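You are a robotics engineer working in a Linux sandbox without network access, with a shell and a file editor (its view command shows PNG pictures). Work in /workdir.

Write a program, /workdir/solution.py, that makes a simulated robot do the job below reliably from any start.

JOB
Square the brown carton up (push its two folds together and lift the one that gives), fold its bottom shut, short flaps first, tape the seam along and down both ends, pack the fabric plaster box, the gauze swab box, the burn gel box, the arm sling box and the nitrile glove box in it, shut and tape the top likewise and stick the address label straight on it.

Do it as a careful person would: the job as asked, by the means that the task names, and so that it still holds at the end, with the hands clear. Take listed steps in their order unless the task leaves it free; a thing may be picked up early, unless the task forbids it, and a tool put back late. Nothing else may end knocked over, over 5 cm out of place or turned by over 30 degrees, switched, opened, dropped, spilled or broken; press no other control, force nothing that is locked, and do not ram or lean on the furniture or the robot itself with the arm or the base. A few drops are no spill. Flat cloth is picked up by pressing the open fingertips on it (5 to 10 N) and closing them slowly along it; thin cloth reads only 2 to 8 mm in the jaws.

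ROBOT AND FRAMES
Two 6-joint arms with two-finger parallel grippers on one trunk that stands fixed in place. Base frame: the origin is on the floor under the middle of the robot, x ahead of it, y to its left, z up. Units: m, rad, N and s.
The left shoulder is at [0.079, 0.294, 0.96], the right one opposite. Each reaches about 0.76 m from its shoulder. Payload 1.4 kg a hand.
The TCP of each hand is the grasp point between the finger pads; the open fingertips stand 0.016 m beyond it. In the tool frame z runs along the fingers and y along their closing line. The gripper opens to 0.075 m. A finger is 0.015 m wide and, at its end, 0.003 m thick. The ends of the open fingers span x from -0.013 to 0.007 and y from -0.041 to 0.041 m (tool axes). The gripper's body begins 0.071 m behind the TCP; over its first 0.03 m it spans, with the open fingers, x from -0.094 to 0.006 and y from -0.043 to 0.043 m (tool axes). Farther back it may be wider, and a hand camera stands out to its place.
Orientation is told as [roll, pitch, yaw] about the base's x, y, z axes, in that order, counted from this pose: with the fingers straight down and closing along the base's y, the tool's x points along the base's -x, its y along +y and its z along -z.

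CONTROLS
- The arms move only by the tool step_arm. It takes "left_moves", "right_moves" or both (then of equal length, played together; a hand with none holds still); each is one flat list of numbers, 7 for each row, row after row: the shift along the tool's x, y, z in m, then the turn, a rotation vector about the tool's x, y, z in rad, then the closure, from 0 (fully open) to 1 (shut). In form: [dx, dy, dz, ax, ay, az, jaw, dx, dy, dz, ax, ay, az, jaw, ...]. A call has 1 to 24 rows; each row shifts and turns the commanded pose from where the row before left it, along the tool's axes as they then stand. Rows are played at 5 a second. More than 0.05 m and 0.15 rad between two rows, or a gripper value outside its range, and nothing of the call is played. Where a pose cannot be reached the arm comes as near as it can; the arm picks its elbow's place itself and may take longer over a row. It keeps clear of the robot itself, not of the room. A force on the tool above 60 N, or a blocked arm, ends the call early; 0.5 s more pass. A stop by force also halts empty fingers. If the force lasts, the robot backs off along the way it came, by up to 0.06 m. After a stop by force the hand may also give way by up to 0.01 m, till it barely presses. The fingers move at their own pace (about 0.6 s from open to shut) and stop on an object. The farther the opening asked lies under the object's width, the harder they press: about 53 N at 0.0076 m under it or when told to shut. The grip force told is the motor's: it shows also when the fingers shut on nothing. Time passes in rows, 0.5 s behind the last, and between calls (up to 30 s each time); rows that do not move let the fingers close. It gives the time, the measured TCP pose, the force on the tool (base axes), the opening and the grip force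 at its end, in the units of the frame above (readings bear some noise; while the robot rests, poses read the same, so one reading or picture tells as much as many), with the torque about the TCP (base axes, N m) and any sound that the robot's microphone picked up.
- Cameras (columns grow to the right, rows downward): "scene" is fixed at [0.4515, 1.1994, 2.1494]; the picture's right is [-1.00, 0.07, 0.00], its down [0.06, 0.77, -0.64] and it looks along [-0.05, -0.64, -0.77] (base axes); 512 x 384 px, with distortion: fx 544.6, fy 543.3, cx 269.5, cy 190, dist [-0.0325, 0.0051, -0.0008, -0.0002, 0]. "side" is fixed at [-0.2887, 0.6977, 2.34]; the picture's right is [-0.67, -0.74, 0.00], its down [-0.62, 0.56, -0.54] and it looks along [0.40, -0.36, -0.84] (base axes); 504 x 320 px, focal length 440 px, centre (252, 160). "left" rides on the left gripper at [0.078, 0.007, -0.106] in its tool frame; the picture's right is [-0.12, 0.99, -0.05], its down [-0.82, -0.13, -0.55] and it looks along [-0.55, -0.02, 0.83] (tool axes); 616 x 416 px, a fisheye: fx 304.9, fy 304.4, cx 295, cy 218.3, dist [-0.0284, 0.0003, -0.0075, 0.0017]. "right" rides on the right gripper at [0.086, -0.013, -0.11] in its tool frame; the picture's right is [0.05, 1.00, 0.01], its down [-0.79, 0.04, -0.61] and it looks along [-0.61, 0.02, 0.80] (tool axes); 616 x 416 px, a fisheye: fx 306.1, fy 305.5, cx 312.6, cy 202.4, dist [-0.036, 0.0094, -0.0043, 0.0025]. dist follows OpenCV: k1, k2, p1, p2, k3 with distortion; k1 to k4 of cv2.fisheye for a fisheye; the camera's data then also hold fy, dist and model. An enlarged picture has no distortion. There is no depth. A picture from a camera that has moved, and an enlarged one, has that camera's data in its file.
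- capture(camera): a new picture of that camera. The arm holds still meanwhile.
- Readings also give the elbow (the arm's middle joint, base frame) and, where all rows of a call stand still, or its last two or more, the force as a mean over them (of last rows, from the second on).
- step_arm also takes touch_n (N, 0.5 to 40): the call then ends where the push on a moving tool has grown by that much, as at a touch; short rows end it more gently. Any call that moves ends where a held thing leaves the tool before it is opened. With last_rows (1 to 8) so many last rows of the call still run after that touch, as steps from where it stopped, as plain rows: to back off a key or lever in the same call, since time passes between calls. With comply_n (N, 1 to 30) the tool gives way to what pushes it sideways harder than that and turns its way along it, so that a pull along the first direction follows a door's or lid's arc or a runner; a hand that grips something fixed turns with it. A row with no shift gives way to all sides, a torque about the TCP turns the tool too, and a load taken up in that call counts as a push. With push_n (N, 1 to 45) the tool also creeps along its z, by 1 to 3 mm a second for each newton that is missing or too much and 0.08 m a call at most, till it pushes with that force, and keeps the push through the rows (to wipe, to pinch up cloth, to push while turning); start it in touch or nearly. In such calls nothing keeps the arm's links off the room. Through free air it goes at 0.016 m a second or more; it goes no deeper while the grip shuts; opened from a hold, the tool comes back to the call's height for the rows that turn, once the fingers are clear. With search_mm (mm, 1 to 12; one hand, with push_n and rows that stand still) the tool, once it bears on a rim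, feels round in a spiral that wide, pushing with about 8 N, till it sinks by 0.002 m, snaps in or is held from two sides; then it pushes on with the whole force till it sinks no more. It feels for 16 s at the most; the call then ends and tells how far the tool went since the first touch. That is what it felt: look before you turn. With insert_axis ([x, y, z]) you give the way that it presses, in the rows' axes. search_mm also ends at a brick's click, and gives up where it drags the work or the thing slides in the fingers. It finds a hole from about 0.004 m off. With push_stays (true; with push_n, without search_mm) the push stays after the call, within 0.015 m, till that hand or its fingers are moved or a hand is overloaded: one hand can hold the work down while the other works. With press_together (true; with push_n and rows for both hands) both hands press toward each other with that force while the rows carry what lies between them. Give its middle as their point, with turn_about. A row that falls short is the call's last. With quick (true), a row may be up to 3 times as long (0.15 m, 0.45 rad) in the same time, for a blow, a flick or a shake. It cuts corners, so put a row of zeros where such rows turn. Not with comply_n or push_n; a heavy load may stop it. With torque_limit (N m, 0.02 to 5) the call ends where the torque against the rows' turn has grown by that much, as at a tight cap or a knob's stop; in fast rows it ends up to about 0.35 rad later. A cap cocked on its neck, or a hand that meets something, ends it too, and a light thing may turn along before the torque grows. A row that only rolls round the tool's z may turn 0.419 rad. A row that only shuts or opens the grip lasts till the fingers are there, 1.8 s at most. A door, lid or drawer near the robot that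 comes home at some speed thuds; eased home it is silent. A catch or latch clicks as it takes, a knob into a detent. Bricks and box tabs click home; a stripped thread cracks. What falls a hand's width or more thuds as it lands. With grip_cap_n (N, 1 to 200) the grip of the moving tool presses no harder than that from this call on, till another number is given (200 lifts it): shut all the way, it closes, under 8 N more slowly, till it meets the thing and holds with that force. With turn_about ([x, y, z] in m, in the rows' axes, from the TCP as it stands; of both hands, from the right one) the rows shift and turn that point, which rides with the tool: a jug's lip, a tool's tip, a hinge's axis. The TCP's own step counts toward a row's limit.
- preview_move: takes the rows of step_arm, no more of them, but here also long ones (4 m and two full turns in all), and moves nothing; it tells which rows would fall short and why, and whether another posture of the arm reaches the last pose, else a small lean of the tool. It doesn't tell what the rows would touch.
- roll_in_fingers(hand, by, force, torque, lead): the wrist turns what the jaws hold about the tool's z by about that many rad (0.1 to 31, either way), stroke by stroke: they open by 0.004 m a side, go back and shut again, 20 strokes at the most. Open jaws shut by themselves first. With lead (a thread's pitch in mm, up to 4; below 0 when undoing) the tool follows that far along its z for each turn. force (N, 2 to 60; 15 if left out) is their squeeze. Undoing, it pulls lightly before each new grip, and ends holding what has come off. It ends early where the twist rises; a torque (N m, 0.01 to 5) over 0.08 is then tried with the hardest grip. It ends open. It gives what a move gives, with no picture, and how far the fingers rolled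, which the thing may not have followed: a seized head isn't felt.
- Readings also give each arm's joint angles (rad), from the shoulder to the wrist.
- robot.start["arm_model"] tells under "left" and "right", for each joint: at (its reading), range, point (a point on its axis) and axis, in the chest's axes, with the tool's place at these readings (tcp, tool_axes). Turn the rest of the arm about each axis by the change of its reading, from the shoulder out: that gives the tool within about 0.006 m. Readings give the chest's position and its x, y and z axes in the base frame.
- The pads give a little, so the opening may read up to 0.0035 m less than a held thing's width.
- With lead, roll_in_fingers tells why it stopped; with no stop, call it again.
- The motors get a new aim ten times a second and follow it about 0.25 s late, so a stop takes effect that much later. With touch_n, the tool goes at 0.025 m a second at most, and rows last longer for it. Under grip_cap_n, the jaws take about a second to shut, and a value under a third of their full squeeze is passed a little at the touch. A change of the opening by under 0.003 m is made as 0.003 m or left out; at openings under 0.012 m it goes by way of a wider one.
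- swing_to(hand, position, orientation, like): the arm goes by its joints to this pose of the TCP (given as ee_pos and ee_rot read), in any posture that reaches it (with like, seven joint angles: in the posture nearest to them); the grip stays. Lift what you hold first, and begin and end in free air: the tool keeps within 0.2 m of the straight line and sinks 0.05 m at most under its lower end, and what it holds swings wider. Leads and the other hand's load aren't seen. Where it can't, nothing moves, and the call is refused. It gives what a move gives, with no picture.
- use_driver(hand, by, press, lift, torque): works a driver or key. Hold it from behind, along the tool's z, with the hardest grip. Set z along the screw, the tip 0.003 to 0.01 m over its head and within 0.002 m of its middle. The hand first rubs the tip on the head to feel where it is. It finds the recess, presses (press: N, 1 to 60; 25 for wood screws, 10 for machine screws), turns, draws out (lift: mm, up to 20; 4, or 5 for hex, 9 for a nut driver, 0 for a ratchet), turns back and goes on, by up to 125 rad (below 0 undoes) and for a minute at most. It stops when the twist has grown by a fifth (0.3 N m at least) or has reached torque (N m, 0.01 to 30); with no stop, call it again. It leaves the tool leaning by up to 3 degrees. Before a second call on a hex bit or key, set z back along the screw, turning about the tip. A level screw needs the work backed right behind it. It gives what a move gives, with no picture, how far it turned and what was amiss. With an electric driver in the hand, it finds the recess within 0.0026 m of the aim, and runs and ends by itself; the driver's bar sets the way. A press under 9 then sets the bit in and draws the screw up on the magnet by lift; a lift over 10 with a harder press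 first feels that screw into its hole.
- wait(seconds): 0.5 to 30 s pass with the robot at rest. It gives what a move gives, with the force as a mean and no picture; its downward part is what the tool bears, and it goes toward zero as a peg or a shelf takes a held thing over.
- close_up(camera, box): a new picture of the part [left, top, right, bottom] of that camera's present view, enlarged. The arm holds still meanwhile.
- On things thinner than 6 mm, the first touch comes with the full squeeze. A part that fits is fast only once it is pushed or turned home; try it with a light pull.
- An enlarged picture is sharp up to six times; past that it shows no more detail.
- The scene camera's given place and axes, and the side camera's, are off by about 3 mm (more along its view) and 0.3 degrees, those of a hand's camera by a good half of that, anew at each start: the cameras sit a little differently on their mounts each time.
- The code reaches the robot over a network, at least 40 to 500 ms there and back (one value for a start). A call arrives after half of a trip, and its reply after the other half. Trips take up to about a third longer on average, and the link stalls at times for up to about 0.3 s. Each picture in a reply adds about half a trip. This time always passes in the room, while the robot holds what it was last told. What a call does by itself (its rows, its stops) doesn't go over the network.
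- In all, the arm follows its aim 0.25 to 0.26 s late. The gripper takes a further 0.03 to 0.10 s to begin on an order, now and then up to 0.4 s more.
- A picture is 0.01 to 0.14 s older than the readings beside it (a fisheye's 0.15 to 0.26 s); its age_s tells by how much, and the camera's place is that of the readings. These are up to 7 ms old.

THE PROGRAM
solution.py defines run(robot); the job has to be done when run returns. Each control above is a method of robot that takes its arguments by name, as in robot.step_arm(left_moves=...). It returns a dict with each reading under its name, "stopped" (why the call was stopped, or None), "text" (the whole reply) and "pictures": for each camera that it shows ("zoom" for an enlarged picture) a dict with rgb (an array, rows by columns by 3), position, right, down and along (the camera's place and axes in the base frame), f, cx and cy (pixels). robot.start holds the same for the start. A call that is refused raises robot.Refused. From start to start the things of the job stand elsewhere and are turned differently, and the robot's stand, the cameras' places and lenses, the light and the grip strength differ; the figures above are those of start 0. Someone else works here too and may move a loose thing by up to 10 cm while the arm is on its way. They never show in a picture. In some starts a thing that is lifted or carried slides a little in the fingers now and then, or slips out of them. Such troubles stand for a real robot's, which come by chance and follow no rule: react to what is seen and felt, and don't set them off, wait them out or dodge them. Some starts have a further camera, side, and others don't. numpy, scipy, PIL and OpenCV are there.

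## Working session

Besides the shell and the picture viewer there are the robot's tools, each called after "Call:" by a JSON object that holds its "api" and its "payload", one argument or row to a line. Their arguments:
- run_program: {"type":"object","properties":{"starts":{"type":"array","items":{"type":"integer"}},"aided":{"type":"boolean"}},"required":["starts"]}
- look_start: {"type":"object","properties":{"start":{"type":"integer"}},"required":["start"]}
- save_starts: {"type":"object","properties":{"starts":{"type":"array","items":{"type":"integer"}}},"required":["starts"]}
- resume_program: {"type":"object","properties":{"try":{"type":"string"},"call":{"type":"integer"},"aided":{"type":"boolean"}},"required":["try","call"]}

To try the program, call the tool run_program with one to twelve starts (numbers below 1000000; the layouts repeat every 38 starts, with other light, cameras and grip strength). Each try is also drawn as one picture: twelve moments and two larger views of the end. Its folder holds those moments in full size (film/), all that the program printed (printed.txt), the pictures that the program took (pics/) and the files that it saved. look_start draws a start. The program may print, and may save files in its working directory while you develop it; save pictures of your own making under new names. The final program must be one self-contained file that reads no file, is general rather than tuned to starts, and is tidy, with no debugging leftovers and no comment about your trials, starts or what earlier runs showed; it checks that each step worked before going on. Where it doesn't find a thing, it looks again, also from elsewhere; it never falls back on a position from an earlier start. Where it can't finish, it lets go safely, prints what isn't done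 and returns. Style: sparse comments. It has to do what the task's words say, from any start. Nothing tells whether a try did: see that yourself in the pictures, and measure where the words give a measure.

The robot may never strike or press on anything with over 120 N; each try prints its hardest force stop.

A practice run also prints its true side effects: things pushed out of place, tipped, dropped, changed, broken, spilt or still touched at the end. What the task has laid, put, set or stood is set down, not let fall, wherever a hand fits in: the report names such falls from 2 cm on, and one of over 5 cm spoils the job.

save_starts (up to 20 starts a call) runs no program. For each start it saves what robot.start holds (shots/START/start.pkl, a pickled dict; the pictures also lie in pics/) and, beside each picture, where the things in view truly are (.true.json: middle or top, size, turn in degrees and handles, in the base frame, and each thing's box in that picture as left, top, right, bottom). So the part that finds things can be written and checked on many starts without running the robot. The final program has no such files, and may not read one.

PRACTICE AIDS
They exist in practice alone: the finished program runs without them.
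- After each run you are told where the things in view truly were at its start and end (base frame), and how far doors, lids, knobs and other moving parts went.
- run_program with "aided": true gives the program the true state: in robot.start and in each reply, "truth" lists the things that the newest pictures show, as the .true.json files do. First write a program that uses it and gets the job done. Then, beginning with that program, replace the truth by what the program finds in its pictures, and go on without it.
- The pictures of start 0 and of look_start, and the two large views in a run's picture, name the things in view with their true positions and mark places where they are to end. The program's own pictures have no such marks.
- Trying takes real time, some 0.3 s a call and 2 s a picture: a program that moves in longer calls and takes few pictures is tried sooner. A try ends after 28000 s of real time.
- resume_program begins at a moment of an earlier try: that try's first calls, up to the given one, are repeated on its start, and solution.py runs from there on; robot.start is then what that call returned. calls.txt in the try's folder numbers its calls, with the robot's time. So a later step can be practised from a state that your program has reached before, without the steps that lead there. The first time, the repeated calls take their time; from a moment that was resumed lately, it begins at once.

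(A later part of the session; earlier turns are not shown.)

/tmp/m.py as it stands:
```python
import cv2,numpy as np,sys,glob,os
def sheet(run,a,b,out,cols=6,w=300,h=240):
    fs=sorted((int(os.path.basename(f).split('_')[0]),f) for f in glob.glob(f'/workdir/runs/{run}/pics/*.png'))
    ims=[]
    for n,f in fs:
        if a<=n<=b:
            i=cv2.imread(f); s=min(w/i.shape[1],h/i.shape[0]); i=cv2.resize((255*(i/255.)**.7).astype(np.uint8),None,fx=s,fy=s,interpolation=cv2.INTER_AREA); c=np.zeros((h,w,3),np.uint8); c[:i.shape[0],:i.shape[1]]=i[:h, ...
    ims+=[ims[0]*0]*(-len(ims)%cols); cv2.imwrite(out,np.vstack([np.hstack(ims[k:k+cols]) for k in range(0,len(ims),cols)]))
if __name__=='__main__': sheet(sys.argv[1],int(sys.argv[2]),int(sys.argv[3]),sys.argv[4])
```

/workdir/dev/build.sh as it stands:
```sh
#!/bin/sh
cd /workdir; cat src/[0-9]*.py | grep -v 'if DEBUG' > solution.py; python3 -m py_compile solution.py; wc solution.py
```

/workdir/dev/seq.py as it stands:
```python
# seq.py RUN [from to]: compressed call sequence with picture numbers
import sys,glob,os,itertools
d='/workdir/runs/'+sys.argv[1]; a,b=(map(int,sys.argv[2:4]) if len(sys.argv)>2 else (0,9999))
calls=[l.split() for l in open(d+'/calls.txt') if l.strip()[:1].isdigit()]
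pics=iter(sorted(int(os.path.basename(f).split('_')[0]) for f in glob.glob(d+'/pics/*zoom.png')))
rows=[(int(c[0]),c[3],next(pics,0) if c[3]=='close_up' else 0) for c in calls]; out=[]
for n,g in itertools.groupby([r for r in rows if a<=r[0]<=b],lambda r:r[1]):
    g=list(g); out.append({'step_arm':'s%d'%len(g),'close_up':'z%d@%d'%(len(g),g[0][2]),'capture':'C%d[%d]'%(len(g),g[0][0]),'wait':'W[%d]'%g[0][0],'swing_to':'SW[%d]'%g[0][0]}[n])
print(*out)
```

```bash
cd /workdir; sleep 3; cat /tmp/o8.txt; dev/build.sh; awk 'length>150' solution.py | wc -l; python3 -m pyflakes solution.py 2>&1 | head -5; cp solution.py dev/final_v4.py.txt
```

```text
8  OK 719 91s
  3170  19521 161675 solution.py
0
python3.13: No module named pyflakes
```

Call:
{"api": "run_program", "payload": {
  "starts": [573,577,578,580,582,584,587,589,590,603]
}}

```text
start 573: the program ran to its end; ended at 1694 s after 1093 calls; force stops 0; side effects: none; picture: runs/161_start573/film.png
truly, at the start (base frame, m): brown carton middle [0.437, -0.109, 0.736], turned -103.0 degrees; fabric plaster box middle [0.482, 0.125, 0.746], turned 171.0 degrees; brown carton inside top [0.394, -0.099, 0.813], turned -103.0 degrees; gauze swab box middle [0.368, 0.096, 0.752], turned 158.0 degrees; burn gel box middle [0.388, -0.652, 0.748], turned -19.0 degrees; arm sling box middle [0.45, 0.047, 0.748], turned -178.0 degrees; nitrile glove box middle [0.184, -0.568, 0.749], turned 81.0 degrees; address label middle [0.615, 0.102, 0.809], turned -103.0 degrees; red tape gun middle [0.395, -0.467, 0.763], turned -53.0 degrees; brown carton right bottom flap middle [0.314, -0.271, 0.739], turned to -0.0 degrees (shut 90.0, open 0.0); brown carton back bottom flap middle [0.318, -0.235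, 0.745], turned to 0.0 degrees (shut 90.0, open 0.0); brown carton back wall middle [0.404, -0.255, 0.745], turned to 178.0 degrees (shut 90.0, open 0.0); brown carton back top flap middle [0.491, -0.275, 0.745], turned to 0.0 degrees (shut 90.0, open 0.0)
truly, at the end (base frame, m): brown carton middle [0.479, -0.006, 0.787], turned -52.0 degrees; fabric plaster box middle [0.424, -0.101, 0.781], turned -61.0 degrees; arm sling box middle [0.427, -0.105, 0.755], turned -53.0 degrees; address label middle [0.392, -0.081, 0.84], turned -142.0 degrees; red tape gun middle [0.407, -0.473, 0.763], turned -53.0 degrees
truly, parts that move: brown carton right bottom flap turns from 90 (shut) to 0 (open) degrees: -0 at the start, -0 to 154.4 on the way, 89.7 at the end; brown carton back bottom flap turns from 90 (shut) to 0 (open) degrees: 0 at the start, -15.7 to 90.4 on the way, 90 at the end; brown carton back wall turns from 90 (shut) to 0 (open) degrees: 178 at the start, 45 to 178 on the way, 91.9 at the end; brown carton back top flap turns from 90 (shut) to 0 (open) degrees: 0 at the start, -5.8 to 90.3 on the way, 90.2 at the end; brown carton front bottom flap turns from 90 (shut) to 0 (open) degrees: 0 at the start, 0 to 90.2 on the way, 90 at the end; brown carton left bottom flap turns from 90 (shut) to 0 (open) degrees: 0 at the start, 0 to 151 on the way, 89.7 at the end; brown carton left wall turns from 90 (shut) to 0 (open) degrees: 2 at the start, 2 to 135 on the way, 88.1 at the end; brown carton left top flap turns from 90 (shut) to 0 (open) degrees: 0 at the start, -0.6 to 129.1 on the way, 89.9 at the end
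trouble: the fabric plaster box is no longer where it was
The job is done.

start 577: the program ran to its end; ended at 1983 s after 1015 calls; force stops 0; side effects: none; picture: runs/161_start577/film.png
truly, at the start (base frame, m): brown carton middle [0.46, -0.138, 0.743], turned -105.0 degrees; fabric plaster box middle [0.423, 0.232, 0.754], turned 72.0 degrees; brown carton inside top [0.417, -0.127, 0.82], turned -105.0 degrees; gauze swab box middle [0.554, 0.086, 0.759], turned -166.0 degrees; burn gel box middle [0.46, 0.008, 0.755], turned -170.0 degrees; arm sling box middle [0.259, -0.61, 0.755], turned 101.0 degrees; nitrile glove box middle [0.37, -0.638, 0.756], turned -172.0 degrees; address label middle [0.644, 0.067, 0.816], turned -105.0 degrees; red tape gun middle [0.399, -0.492, 0.77], turned -40.0 degrees; brown carton right bottom flap middle [0.332, -0.296, 0.746], turned to -0.0 degrees (shut 90.0, open 0.0); brown carton back bottom flap middle [0.337, -0.261, 0.752], turned to 0.0 degrees (shut 90.0, open 0.0); brown carton back wall middle [0.423, -0.283, 0.752], turned to 178.0 degrees (shut 90.0, open 0.0); brown carton back top flap middle [0.509, -0.305, 0.752], turned to 0.0 degrees (shut 90.0, open 0.0)
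truly, at the end (base frame, m): brown carton middle [0.476, -0.142, 0.794], turned -47.0 degrees; address label middle [0.394, -0.222, 0.846], turned -137.0 degrees; red tape gun middle [0.399, -0.491, 0.77], turned -40.0 degrees; brown carton back wall middle [0.366, -0.25, 0.794], turned to 92.4 degrees (shut 90.0, open 0.0); brown carton back top flap middle [0.395, -0.225, 0.844], turned to 90.1 degrees (shut 90.0, open 0.0); brown carton right top flap middle [0.47, -0.252, 0.841], turned to 89.8 degrees (shut 90.0, open 0.0); brown carton right wall middle [0.497, -0.279, 0.794], turned to 87.6 degrees (shut 90.0, open 0.0); brown carton left top flap middle [0.372, -0.141, 0.841], turned to 89.8 degrees (shut 90.0, open 0.0)
truly, parts that move: brown carton right bottom flap turns from 90 (shut) to 0 (open) degrees: -0 at the start, -0 to 135 on the way, 89.7 at the end; brown carton back bottom flap turns from 90 (shut) to 0 (open) degrees: 0 at the start, -8 to 90.3 on the way, 90.1 at the end; brown carton back wall turns from 90 (shut) to 0 (open) degrees: 178 at the start, 45 to 178 on the way, 92.4 at the end; brown carton back top flap turns from 90 (shut) to 0 (open) degrees: 0 at the start, -9.2 to 90.3 on the way, 90.1 at the end; brown carton front bottom flap turns from 90 (shut) to 0 (open) degrees: 0 at the start, 0 to 90.2 on the way, 90 at the end; brown carton left bottom flap turns from 90 (shut) to 0 (open) degrees: 0 at the start, 0 to 148.2 on the way, 89.7 at the end; brown carton left wall turns from 90 (shut) to 0 (open) degrees: 2 at the start, 2 to 135 on the way, 87.6 at the end; brown carton left top flap turns from 90 (shut) to 0 (open) degrees: 0 at the start, -0.7 to 146 on the way, 89.8 at the end
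trouble: the nitrile glove box is no longer where it was
trouble: the left arm finds no free way
The job is done.

start 578: the program ran to its end; ended at 2292 s after 1303 calls; force stops 0; side effects: nitrile glove box was let fall 2 cm into its place; picture: runs/161_start578/film.png
truly, at the start (base frame, m): brown carton middle [0.467, 0.027, 0.748], turned -87.0 degrees; fabric plaster box middle [0.604, -0.509, 0.759], turned 144.0 degrees; brown carton inside top [0.423, 0.025, 0.825], turned -87.0 degrees; gauze swab box middle [0.694, -0.484, 0.765], turned -92.0 degrees; burn gel box middle [0.388, 0.255, 0.761], turned 44.0 degrees; arm sling box middle [0.472, 0.37, 0.761], turned 14.0 degrees; nitrile glove box middle [0.511, 0.288, 0.762], turned -165.0 degrees; address label middle [0.616, 0.324, 0.822], turned -79.0 degrees; brown carton right bottom flap middle [0.391, -0.162, 0.751], turned to -0.0 degrees (shut 90.0, open 0.0); brown carton back bottom flap middle [0.385, -0.127, 0.758], turned to 0.0 degrees (shut 90.0, open 0.0); red tape gun middle [0.604, -0.306, 0.776], turned 36.0 degrees; brown carton back wall middle [0.474, -0.123, 0.758], turned to 178.0 degrees (shut 90.0, open 0.0)
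truly, at the end (base frame, m): brown carton middle [0.539, 0.012, 0.799], turned -35.0 degrees; address label middle [0.476, -0.083, 0.852], turned -124.0 degrees
truly, parts that move: brown carton right bottom flap turns from 90 (shut) to 0 (open) degrees: -0 at the start, -0 to 152.6 on the way, 89.7 at the end; brown carton back bottom flap turns from 90 (shut) to 0 (open) degrees: 0 at the start, -8.9 to 90.4 on the way, 90 at the end; brown carton back wall turns from 90 (shut) to 0 (open) degrees: 178 at the start, 45 to 178 on the way, 91.5 at the end; brown carton left bottom flap turns from 90 (shut) to 0 (open) degrees: 0 at the start, 0 to 142.9 on the way, 89.7 at the end; brown carton left wall turns from 90 (shut) to 0 (open) degrees: 2 at the start, 2 to 135 on the way, 88.5 at the end; brown carton front bottom flap turns from 90 (shut) to 0 (open) degrees: 0 at the start, -0.5 to 90.4 on the way, 90 at the end; brown carton left top flap turns from 90 (shut) to 0 (open) degrees: 0 at the start, 0 to 135.9 on the way, 89.9 at the end; brown carton front top flap turns from 90 (shut) to 0 (open) degrees: 0 at the start, -1.8 to 90.3 on the way, 90.2 at the end
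trouble: the fabric plaster box is no longer where it was
trouble: the left arm finds no free way
trouble: a move was stopped: stopped in row 13 (right hand): the held thing left the tool; the commanded pose is now the measured one
The job is done.

start 580: the program ran to its end; ended at 1817 s after 811 calls; force stops 0; side effects: rc swabs on the floor; rc gloves on the floor; rc swabs broken; rc swabs was dropped, not set down; picture: runs/161_start580/film.png
truly, at the start (base frame, m): brown carton middle [0.481, 0.203, 0.746], turned -79.0 degrees; fabric plaster box middle [0.456, 0.537, 0.757], turned -111.0 degrees; brown carton inside top [0.437, 0.194, 0.823], turned -79.0 degrees; gauze swab box middle [0.34, 0.413, 0.763], turned -79.0 degrees; burn gel box middle [0.731, -0.268, 0.759], turned -37.0 degrees; arm sling box middle [0.548, 0.401, 0.759], turned -46.0 degrees; nitrile glove box middle [0.517, -0.263, 0.76], turned 75.0 degrees; address label middle [0.578, 0.542, 0.819], turned -71.0 degrees; brown carton back bottom flap middle [0.423, 0.039, 0.755], turned to 0.0 degrees (shut 90.0, open 0.0); brown carton front bottom flap middle [0.394, 0.186, 0.746], turned to 0.0 degrees (shut 90.0, open 0.0); brown carton back wall middle [0.51, 0.056, 0.755], turned to 178.0 degrees (shut 90.0, open 0.0); brown carton left bottom flap middle [0.391, 0.221, 0.753], turned to 0.0 degrees (shut 90.0, open 0.0); brown carton left wall middle [0.474, 0.237, 0.753], turned to 2.0 degrees (shut 90.0, open 0.0); brown carton back top flap middle [0.597, 0.073, 0.755], turned to 0.0 degrees (shut 90.0, open 0.0); red tape gun middle [0.596, -0.101, 0.773], turned 11.0 degrees; brown carton front top flap middle [0.568, 0.22, 0.746], turned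 to 0.0 degrees (shut 90.0, open 0.0)
truly, at the end (base frame, m): fabric plaster box middle [-0.167, 0.74, 0.021], turned 176.0 degrees; gauze swab box middle [-0.178, 0.496, 0.027], turned -148.0 degrees; burn gel box middle [0.731, -0.268, 0.759], turned -37.0 degrees; arm sling box middle [0.548, 0.401, 0.759], turned -46.0 degrees; nitrile glove box middle [0.097, 0.269, 0.02], turned 78.0 degrees; address label middle [0.578, 0.542, 0.819], turned -71.0 degrees; red tape gun middle [0.476, -0.306, 0.773], turned -61.0 degrees
truly, parts that move: brown carton back bottom flap turns from 90 (shut) to 0 (open) degrees: 0 at the start, -9.7 to 90.3 on the way, 89.8 at the end; brown carton front bottom flap turns from 90 (shut) to 0 (open) degrees: 0 at the start, -0.3 to 90.3 on the way, 89.8 at the end; brown carton back wall turns from 90 (shut) to 0 (open) degrees: 178 at the start, 45 to 178 on the way, 91.6 at the end; brown carton left bottom flap turns from 90 (shut) to 0 (open) degrees: 0 at the start, 0 to 135.2 on the way, 89.7 at the end; brown carton left wall turns from 90 (shut) to 0 (open) degrees: 2 at the start, 2 to 135 on the way, 88.1 at the end; brown carton back top flap turns from 90 (shut) to 0 (open) degrees: 0 at the start, -6.4 to 2 on the way, -1.4 at the end; brown carton front top flap turns from 90 (shut) to 0 (open) degrees: 0 at the start, -2.2 to 1.7 on the way, 0.8 at the end; brown carton left top flap turns from 90 (shut) to 0 (open) degrees: 0 at the start, 0 to 0 on the way, 0 at the end
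trouble: the nitrile glove box is no longer where it was
trouble: the carton is not to be found
trouble: the carton is not to be found
trouble: the carton is not to be found
trouble: the carton is not to be found
trouble: the carton is not to be found
Stopped, because the carton is not to be found. Not done: pack the boxes, fold the top's short flaps, fold the top's long flaps, tape the top, stick the label on, put the tape gun back, take the hands away.

start 582: the program ran to its end; ended at 2063 s after 1265 calls; force stops 0; side effects: none; picture: runs/161_start582/film.png
truly, at the start (base frame, m): brown carton middle [0.399, 0.133, 0.74], turned -89.0 degrees; fabric plaster box middle [0.394, 0.32, 0.751], turned -65.0 degrees; brown carton inside top [0.354, 0.132, 0.817], turned -89.0 degrees; gauze swab box middle [0.28, 0.381, 0.757], turned -82.0 degrees; burn gel box middle [0.476, -0.346, 0.753], turned -29.0 degrees; arm sling box middle [0.301, 0.284, 0.753], turned 32.0 degrees; nitrile glove box middle [0.397, -0.385, 0.754], turned -120.0 degrees; address label middle [0.519, 0.381, 0.813], turned -89.0 degrees; red tape gun middle [0.442, -0.216, 0.767], turned -15.0 degrees; brown carton right bottom flap middle [0.318, -0.054, 0.742], turned to -0.0 degrees (shut 90.0, open 0.0); brown carton right wall middle [0.403, -0.052, 0.742], turned to 2.0 degrees (shut 90.0, open 0.0); brown carton back bottom flap middle [0.314, -0.019, 0.749], turned to 0.0 degrees (shut 90.0, open 0.0); brown carton back wall middle [0.402, -0.017, 0.749], turned to 178.0 degrees (shut 90.0, open 0.0); label feeder middle [0.554, 0.382, 0.776], turned -89.0 degrees; brown carton right top flap middle [0.488, -0.05, 0.742], turned to -0.0 degrees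 (shut 90.0, open 0.0); brown carton left bottom flap middle [0.313, 0.166, 0.746], turned to 0.0 degrees (shut 90.0, open 0.0)
truly, at the end (base frame, m): brown carton middle [0.442, 0.102, 0.79], turned -51.0 degrees; brown carton inside top [0.383, 0.053, 0.746], turned -51.0 degrees; gauze swab box middle [0.452, 0.038, 0.764], turned 138.0 degrees; nitrile glove box middle [0.411, 0.075, 0.795], turned -42.0 degrees; address label middle [0.357, 0.026, 0.843], turned -141.0 degrees; brown carton left wall middle [0.313, 0.137, 0.791], turned to 88.0 degrees (shut 90.0, open 0.0)
truly, parts that move: brown carton right bottom flap turns from 90 (shut) to 0 (open) degrees: -0 at the start, -0 to 138.2 on the way, 89.7 at the end; brown carton right wall turns from 90 (shut) to 0 (open) degrees: 2 at the start, 2 to 135 on the way, 88 at the end; brown carton back bottom flap turns from 90 (shut) to 0 (open) degrees: 0 at the start, -17.4 to 90.3 on the way, 90 at the end; brown carton back wall turns from 90 (shut) to 0 (open) degrees: 178 at the start, 45 to 178 on the way, 92 at the end; brown carton right top flap turns from 90 (shut) to 0 (open) degrees: -0 at the start, -0 to 107.6 on the way, 89.9 at the end; brown carton left bottom flap turns from 90 (shut) to 0 (open) degrees: 0 at the start, 0 to 137.8 on the way, 89.7 at the end; brown carton left wall turns from 90 (shut) to 0 (open) degrees: 2 at the start, 2 to 135 on the way, 88 at the end; brown carton front bottom flap turns from 90 (shut) to 0 (open) degrees: 0 at the start, 0 to 90.3 on the way, 90 at the end
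trouble: a pose was out of reach
trouble: the arm sling box has slipped out of the fingers
trouble: the left arm finds no free way
trouble: there is no room to tape the carton
trouble: there is no room to tape the carton
The job is done.

start 584: the program ran to its end; ended at 1957 s after 1110 calls; force stops 0; side effects: none; picture: runs/161_start584/film.png
truly, at the start (base frame, m): brown carton middle [0.453, 0.15, 0.739], turned -88.0 degrees; fabric plaster box middle [0.311, 0.373, 0.75], turned -120.0 degrees; brown carton inside top [0.409, 0.148, 0.816], turned -88.0 degrees; gauze swab box middle [0.454, 0.436, 0.756], turned -160.0 degrees; burn gel box middle [0.498, 0.345, 0.752], turned -2.0 degrees; arm sling box middle [0.371, -0.328, 0.752], turned -44.0 degrees; nitrile glove box middle [0.638, -0.341, 0.753], turned 23.0 degrees; address label middle [0.571, 0.399, 0.812], turned -88.0 degrees; brown carton back bottom flap middle [0.369, -0.003, 0.748], turned to 0.0 degrees (shut 90.0, open 0.0); brown carton back wall middle [0.458, 0.0, 0.748], turned to 178.0 degrees (shut 90.0, open 0.0); brown carton left bottom flap middle [0.367, 0.182, 0.746], turned to 0.0 degrees (shut 90.0, open 0.0); brown carton front bottom flap middle [0.365, 0.147, 0.739], turned to 0.0 degrees (shut 90.0, open 0.0); brown carton left wall middle [0.452, 0.185, 0.746], turned to 2.0 degrees (shut 90.0, open 0.0); brown carton back top flap middle [0.547, 0.003, 0.748], turned to 0.0 degrees (shut 90.0, open 0.0); brown carton left top flap middle [0.537, 0.187, 0.746], turned to 0.0 degrees (shut 90.0, open 0.0); red tape gun middle [0.495, -0.212, 0.766], turned -3.0 degrees
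truly, at the end (base frame, m): brown carton middle [0.48, 0.103, 0.79], turned -47.0 degrees; fabric plaster box middle [0.434, -0.002, 0.795], turned -56.0 degrees; brown carton inside top [0.424, 0.051, 0.745], turned -47.0 degrees; gauze swab box middle [0.433, -0.003, 0.763], turned -58.0 degrees; burn gel box middle [0.453, 0.074, 0.791], turned 124.0 degrees; arm sling box middle [0.489, 0.041, 0.76], turned 142.0 degrees; nitrile glove box middle [0.418, 0.109, 0.761], turned 123.0 degrees; address label middle [0.396, 0.022, 0.842], turned -137.0 degrees
truly, parts that move: brown carton back bottom flap turns from 90 (shut) to 0 (open) degrees: 0 at the start, -9.5 to 90.3 on the way, 90 at the end; brown carton back wall turns from 90 (shut) to 0 (open) degrees: 178 at the start, 45 to 178 on the way, 91.4 at the end; brown carton left bottom flap turns from 90 (shut) to 0 (open) degrees: 0 at the start, 0 to 147.7 on the way, 89.7 at the end; brown carton front bottom flap turns from 90 (shut) to 0 (open) degrees: 0 at the start, 0 to 90.3 on the way, 90 at the end; brown carton left wall turns from 90 (shut) to 0 (open) degrees: 2 at the start, 2 to 135 on the way, 88.6 at the end; brown carton back top flap turns from 90 (shut) to 0 (open) degrees: 0 at the start, -6.3 to 90.3 on the way, 90.2 at the end; brown carton left top flap turns from 90 (shut) to 0 (open) degrees: 0 at the start, 0 to 112.5 on the way, 89.9 at the end; brown carton front top flap turns from 90 (shut) to 0 (open) degrees: 0 at the start, -1.6 to 90.3 on the way, 90.2 at the end
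The job is done.

start 587: the program ran to its end; ended at 2074 s after 1144 calls; force stops 0; side effects: none; picture: runs/161_start587/film.png
truly, at the start (base frame, m): brown carton middle [0.366, 0.037, 0.737], turned -86.0 degrees; fabric plaster box middle [0.272, 0.215, 0.748], turned 75.0 degrees; brown carton inside top [0.321, 0.034, 0.813], turned -86.0 degrees; gauze swab box middle [0.395, 0.201, 0.754], turned -91.0 degrees; burn gel box middle [0.427, 0.323, 0.75], turned -50.0 degrees; arm sling box middle [0.29, -0.506, 0.75], turned -83.0 degrees; nitrile glove box middle [0.509, -0.522, 0.751], turned -20.0 degrees; address label middle [0.522, 0.248, 0.81], turned -90.0 degrees; brown carton left wall middle [0.363, 0.072, 0.743], turned to 2.0 degrees (shut 90.0, open 0.0); brown carton left bottom flap middle [0.278, 0.066, 0.743], turned to 0.0 degrees (shut 90.0, open 0.0); brown carton left top flap middle [0.448, 0.078, 0.743], turned to 0.0 degrees (shut 90.0, open 0.0); brown carton front bottom flap middle [0.277, 0.031, 0.737], turned to 0.0 degrees (shut 90.0, open 0.0); brown carton front top flap middle [0.454, 0.043, 0.737], turned to 0.0 degrees (shut 90.0, open 0.0); label feeder middle [0.557, 0.248, 0.772], turned -90.0 degrees; red tape gun middle [0.417, -0.356, 0.764], turned 9.0 degrees; brown carton back wall middle [0.376, -0.113, 0.746], turned to 178.0 degrees (shut 90.0, open 0.0)
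truly, at the end (base frame, m): fabric plaster box middle [0.421, -0.064, 0.755], turned 115.0 degrees; brown carton inside top [0.414, -0.129, 0.743], turned -55.0 degrees; gauze swab box middle [0.472, -0.14, 0.762], turned 127.0 degrees; burn gel box middle [0.42, -0.182, 0.789], turned 117.0 degrees; arm sling box middle [0.438, -0.102, 0.789], turned 127.0 degrees; nitrile glove box middle [0.421, -0.186, 0.758], turned 125.0 degrees; address label middle [0.448, -0.107, 0.84], turned -146.0 degrees
truly, parts that move: brown carton left wall turns from 90 (shut) to 0 (open) degrees: 2 at the start, 2 to 135 on the way, 89.2 at the end; brown carton left bottom flap turns from 90 (shut) to 0 (open) degrees: 0 at the start, 0 to 138.3 on the way, 89.7 at the end; brown carton left top flap turns from 90 (shut) to 0 (open) degrees: 0 at the start, 0 to 117.7 on the way, 89.8 at the end; brown carton front bottom flap turns from 90 (shut) to 0 (open) degrees: 0 at the start, -1.5 to 90.3 on the way, 90 at the end; brown carton front top flap turns from 90 (shut) to 0 (open) degrees: 0 at the start, 0 to 90.3 on the way, 90.2 at the end; brown carton back wall turns from 90 (shut) to 0 (open) degrees: 178 at the start, 45 to 178 on the way, 90.8 at the end; brown carton right bottom flap turns from 90 (shut) to 0 (open) degrees: -0 at the start, -0 to 121.6 on the way, 89.7 at the end; brown carton right wall turns from 90 (shut) to 0 (open) degrees: 2 at the start, 2 to 92.5 on the way, 89.2 at the end
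The job is done.

start 589: the program ran to its end; ended at 1831 s after 1094 calls; force stops 0; side effects: none; picture: runs/161_start589/film.png
truly, at the start (base frame, m): brown carton middle [0.376, -0.001, 0.743], turned -98.0 degrees; fabric plaster box middle [0.458, 0.245, 0.754], turned -146.0 degrees; brown carton inside top [0.332, 0.005, 0.819], turned -98.0 degrees; gauze swab box middle [0.356, 0.166, 0.76], turned -32.0 degrees; burn gel box middle [0.407, -0.564, 0.756], turned 115.0 degrees; arm sling box middle [0.353, 0.29, 0.756], turned -57.0 degrees; nitrile glove box middle [0.184, -0.506, 0.757], turned 165.0 degrees; address label middle [0.574, 0.154, 0.816], turned -75.0 degrees; red tape gun middle [0.339, -0.373, 0.77], turned 1.0 degrees; brown carton right bottom flap middle [0.266, -0.173, 0.745], turned to -0.0 degrees (shut 90.0, open 0.0); brown carton right wall middle [0.35, -0.185, 0.745], turned to 2.0 degrees (shut 90.0, open 0.0); brown carton right top flap middle [0.434, -0.196, 0.745], turned to -0.0 degrees (shut 90.0, open 0.0); brown carton back bottom flap middle [0.267, -0.137, 0.752], turned to 0.0 degrees (shut 90.0, open 0.0); brown carton back wall middle [0.355, -0.15, 0.752], turned to 178.0 degrees (shut 90.0, open 0.0)
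truly, at the end (base frame, m): brown carton middle [0.413, -0.07, 0.793], turned -60.0 degrees; fabric plaster box middle [0.352, -0.165, 0.761], turned -52.0 degrees; brown carton inside top [0.346, -0.108, 0.749], turned -60.0 degrees; gauze swab box middle [0.402, -0.125, 0.767], turned 135.0 degrees; burn gel box middle [0.356, -0.042, 0.763], turned -61.0 degrees; arm sling box middle [0.345, -0.158, 0.788], turned 110.0 degrees; nitrile glove box middle [0.374, -0.089, 0.797], turned -57.0 degrees; address label middle [0.382, -0.092, 0.846], turned -151.0 degrees; red tape gun middle [0.338, -0.372, 0.77], turned 1.0 degrees; brown carton right top flap middle [0.382, -0.175, 0.84], turned to 89.9 degrees (shut 90.0, open 0.0); brown carton back wall middle [0.282, -0.151, 0.793], turned to 92.2 degrees (shut 90.0, open 0.0); brown carton back top flap middle [0.315, -0.132, 0.844], turned to 90.1 degrees (shut 90.0, open 0.0); brown carton right wall middle [0.402, -0.208, 0.793], turned to 87.8 degrees (shut 90.0, open 0.0)
truly, parts that move: brown carton right bottom flap turns from 90 (shut) to 0 (open) degrees: -0 at the start, -0 to 145.1 on the way, 89.7 at the end; brown carton right wall turns from 90 (shut) to 0 (open) degrees: 2 at the start, 2 to 92.4 on the way, 87.8 at the end; brown carton right top flap turns from 90 (shut) to 0 (open) degrees: -0 at the start, -0 to 118.2 on the way, 89.9 at the end; brown carton back bottom flap turns from 90 (shut) to 0 (open) degrees: 0 at the start, -22.4 to 90.3 on the way, 90 at the end; brown carton back wall turns from 90 (shut) to 0 (open) degrees: 178 at the start, 45 to 178 on the way, 92.2 at the end; brown carton back top flap turns from 90 (shut) to 0 (open) degrees: 0 at the start, -9.2 to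 90.3 on the way, 90.1 at the end; brown carton front bottom flap turns from 90 (shut) to 0 (open) degrees: 0 at the start, 0 to 90.2 on the way, 90 at the end; brown carton left bottom flap turns from 90 (shut) to 0 (open) degrees: 0 at the start, 0 to 140.2 on the way, 89.7 at the end
The job is done.

start 590: the program ran to its end; ended at 2120 s after 1132 calls; force stops 0; side effects: none; picture: runs/161_start590/film.png
truly, at the start (base frame, m): brown carton middle [0.451, 0.09, 0.741], turned -80.0 degrees; fabric plaster box middle [0.328, 0.355, 0.752], turned 76.0 degrees; brown carton inside top [0.407, 0.082, 0.818], turned -80.0 degrees; gauze swab box middle [0.419, 0.36, 0.758], turned -13.0 degrees; burn gel box middle [0.326, 0.24, 0.754], turned 37.0 degrees; arm sling box middle [0.569, -0.364, 0.754], turned 16.0 degrees; nitrile glove box middle [0.451, -0.45, 0.755], turned -163.0 degrees; address label middle [0.532, 0.353, 0.814], turned -80.0 degrees; red tape gun middle [0.55, -0.26, 0.768], turned 9.0 degrees; brown carton right bottom flap middle [0.4, -0.108, 0.744], turned to -0.0 degrees (shut 90.0, open 0.0); brown carton back bottom flap middle [0.39, -0.074, 0.75], turned to 0.0 degrees (shut 90.0, open 0.0); label feeder middle [0.566, 0.359, 0.777], turned -80.0 degrees; brown carton right wall middle [0.483, -0.093, 0.744], turned to 2.0 degrees (shut 90.0, open 0.0)
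truly, at the end (base frame, m): brown carton middle [0.512, -0.059, 0.792], turned -41.0 degrees; fabric plaster box middle [0.477, -0.163, 0.788], turned 130.0 degrees; brown carton inside top [0.461, -0.117, 0.747], turned -41.0 degrees; gauze swab box middle [0.521, -0.114, 0.765], turned 150.0 degrees; burn gel box middle [0.45, -0.052, 0.761], turned 130.0 degrees; arm sling box middle [0.486, -0.171, 0.761], turned 137.0 degrees; nitrile glove box middle [0.485, -0.085, 0.794], turned -37.0 degrees; address label middle [0.439, -0.148, 0.844], turned -132.0 degrees
truly, parts that move: brown carton right bottom flap turns from 90 (shut) to 0 (open) degrees: -0 at the start, -0 to 134.5 on the way, 89.7 at the end; brown carton back bottom flap turns from 90 (shut) to 0 (open) degrees: 0 at the start, -12.2 to 90.3 on the way, 90 at the end; brown carton right wall turns from 90 (shut) to 0 (open) degrees: 2 at the start, 2 to 92.5 on the way, 88 at the end; brown carton left bottom flap turns from 90 (shut) to 0 (open) degrees: 0 at the start, 0 to 145.9 on the way, 89.7 at the end; brown carton left wall turns from 90 (shut) to 0 (open) degrees: 2 at the start, 2 to 135 on the way, 88 at the end; brown carton left top flap turns from 90 (shut) to 0 (open) degrees: 0 at the start, -0.2 to 132.4 on the way, 89.9 at the end; brown carton front bottom flap turns from 90 (shut) to 0 (open) degrees: 0 at the start, 0 to 90.3 on the way, 90 at the end; brown carton front top flap turns from 90 (shut) to 0 (open) degrees: 0 at the start, -1.5 to 90.3 on the way, 90.2 at the end
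trouble: the nitrile glove box is no longer where it was
The job is done.

start 603: the program ran to its end; ended at 1803 s after 1062 calls; force stops 0; side effects: fabric plaster box was let fall 2 cm into its place; picture: runs/161_start603/film.png
truly, at the start (base frame, m): brown carton middle [0.418, -0.03, 0.749], turned -96.0 degrees; fabric plaster box middle [0.413, 0.238, 0.76], turned 52.0 degrees; brown carton inside top [0.374, -0.025, 0.826], turned -96.0 degrees; gauze swab box middle [0.488, -0.535, 0.766], turned -67.0 degrees; burn gel box middle [0.501, 0.316, 0.762], turned 159.0 degrees; arm sling box middle [0.512, 0.19, 0.762], turned -2.0 degrees; nitrile glove box middle [0.262, -0.494, 0.763], turned 91.0 degrees; address label middle [0.638, 0.149, 0.822], turned -68.0 degrees; red tape gun middle [0.407, -0.371, 0.776], turned -9.0 degrees; brown carton right bottom flap middle [0.315, -0.205, 0.752], turned to -0.0 degrees (shut 90.0, open 0.0); brown carton right wall middle [0.4, -0.214, 0.752], turned to 2.0 degrees (shut 90.0, open 0.0); brown carton back bottom flap middle [0.315, -0.17, 0.758], turned to 0.0 degrees (shut 90.0, open 0.0); brown carton back wall middle [0.403, -0.179, 0.758], turned to 178.0 degrees (shut 90.0, open 0.0); brown carton back top flap middle [0.492, -0.188, 0.758], turned to 0.0 degrees (shut 90.0, open 0.0)
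truly, at the end (base frame, m): brown carton middle [0.488, 0.058, 0.8], turned -31.0 degrees; address label middle [0.432, -0.043, 0.852], turned -121.0 degrees; red tape gun middle [0.404, -0.369, 0.776], turned -9.0 degrees
truly, parts that move: brown carton right bottom flap turns from 90 (shut) to 0 (open) degrees: -0 at the start, -0 to 139.3 on the way, 89.8 at the end; brown carton right wall turns from 90 (shut) to 0 (open) degrees: 2 at the start, 2 to 135 on the way, 89.5 at the end; brown carton back bottom flap turns from 90 (shut) to 0 (open) degrees: 0 at the start, -12.7 to 90.3 on the way, 90 at the end; brown carton back wall turns from 90 (shut) to 0 (open) degrees: 178 at the start, 45 to 178 on the way, 90.5 at the end; brown carton back top flap turns from 90 (shut) to 0 (open) degrees: 0 at the start, -6.3 to 90.3 on the way, 90.2 at the end; brown carton front bottom flap turns from 90 (shut) to 0 (open) degrees: 0 at the start, 0 to 90.3 on the way, 90 at the end; brown carton left bottom flap turns from 90 (shut) to 0 (open) degrees: 0 at the start, 0 to 148.1 on the way, 89.7 at the end; brown carton left wall turns from 90 (shut) to 0 (open) degrees: 2 at the start, 2 to 135 on the way, 89.5 at the end
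trouble: a pose was out of reach
The job is done.
```

```bash
cd /workdir; python3 dev/ends.py 161 view/ends.png; python3 dev/seq.py 161_start580 520 700; ls runs/161_start580/pics | grep png | awk -F_ '$1>540 && $1<720 {print $1}' | tr '\n' ' '
```

```text
z4@572 s9 z2@586 s6 z2@594 s14 z5@611 s10 z2@626 s5 z2@633 s12 z1@648 s13 z2@662 s15 z3@680 s10 z4@693 C2[641] s3 C1[646] z2@703 C2[649] s3 C1[654] z2@712 C2[657] s2 C1[661] z2@719 C2[664] s6 z4@730 C2[676] s4 C1[682] z2@741 C2[685] s2 C1[689] z2@748 C2[692] s2 C1[696] z2@756 C2[699]
551 552 553 554 558 559 572 573 574 575 586 587 594 595 611 612 613 614 615 626 627 633 634 648 662 663 680 681 682 693 694 695 696 697 698 702 703 704 705 706 711 712 713 714 715 718 719 
```

View /workdir/runs/161_start580/film.png

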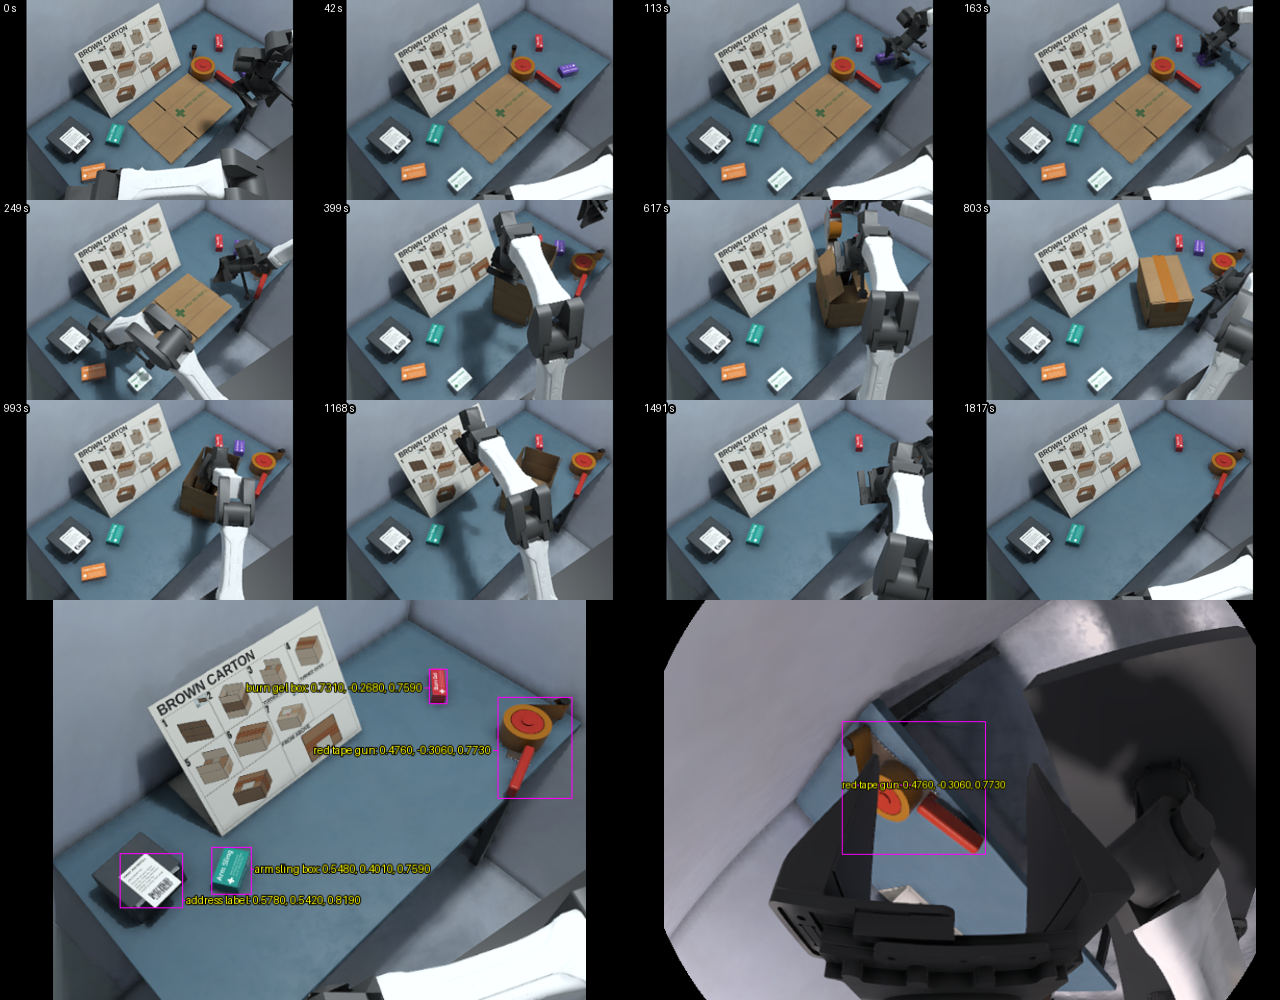

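```bash
cd /workdir; python3 /tmp/m.py 161_start580 611 698 view/m580.png; sed -n '604,642p' runs/161_start580/calls.txt | tr '\n' ';'; ls runs/161_start580/film
```

```text
604 1133.9 s step_arm;605 1139.9 s step_arm;606 1141.9 s step_arm;607 1142.3 s close_up;608 1142.8 s close_up;609 1144.0 s step_arm;610 1145.3 s step_arm;611 1146.5 s step_arm;612 1147.8 s step_arm;613 1149.1 s step_arm;614 1150.3 s step_arm;615 1151.5 s step_arm;616 1153.6 s step_arm;617 1155.1 s step_arm;618 1157.3 s step_arm;619 1158.7 s step_arm;620 1160.0 s step_arm;621 1161.0 s step_arm;622 1167.6 s step_arm;623 1171.2 s step_arm;624 1171.6 s close_up;625 1172.2 s close_up;626 1172.7 s close_up;627 1174.3 s step_arm;628 1178.0 s step_arm;629 1179.2 s step_arm;630 1180.2 s step_arm;631 1181.3 s step_arm;632 1182.3 s step_arm;633 1183.9 s step_arm;634 1185.4 s step_arm;635 1187.0 s step_arm;636 1190.8 s step_arm;637 1191.2 s close_up;638 1191.7 s close_up;639 1192.5 s close_up;640 1193.0 s close_up;641 1193.5 s capture;642 1194.0 s capture;00_0s.png
01_42s.png
02_113s.png
03_163s.png
04_249s.png
05_399s.png
06_617s.png
07_803s.png
08_993s.png
09_1168s.png
10_1491s.png
11_1817s.png
```

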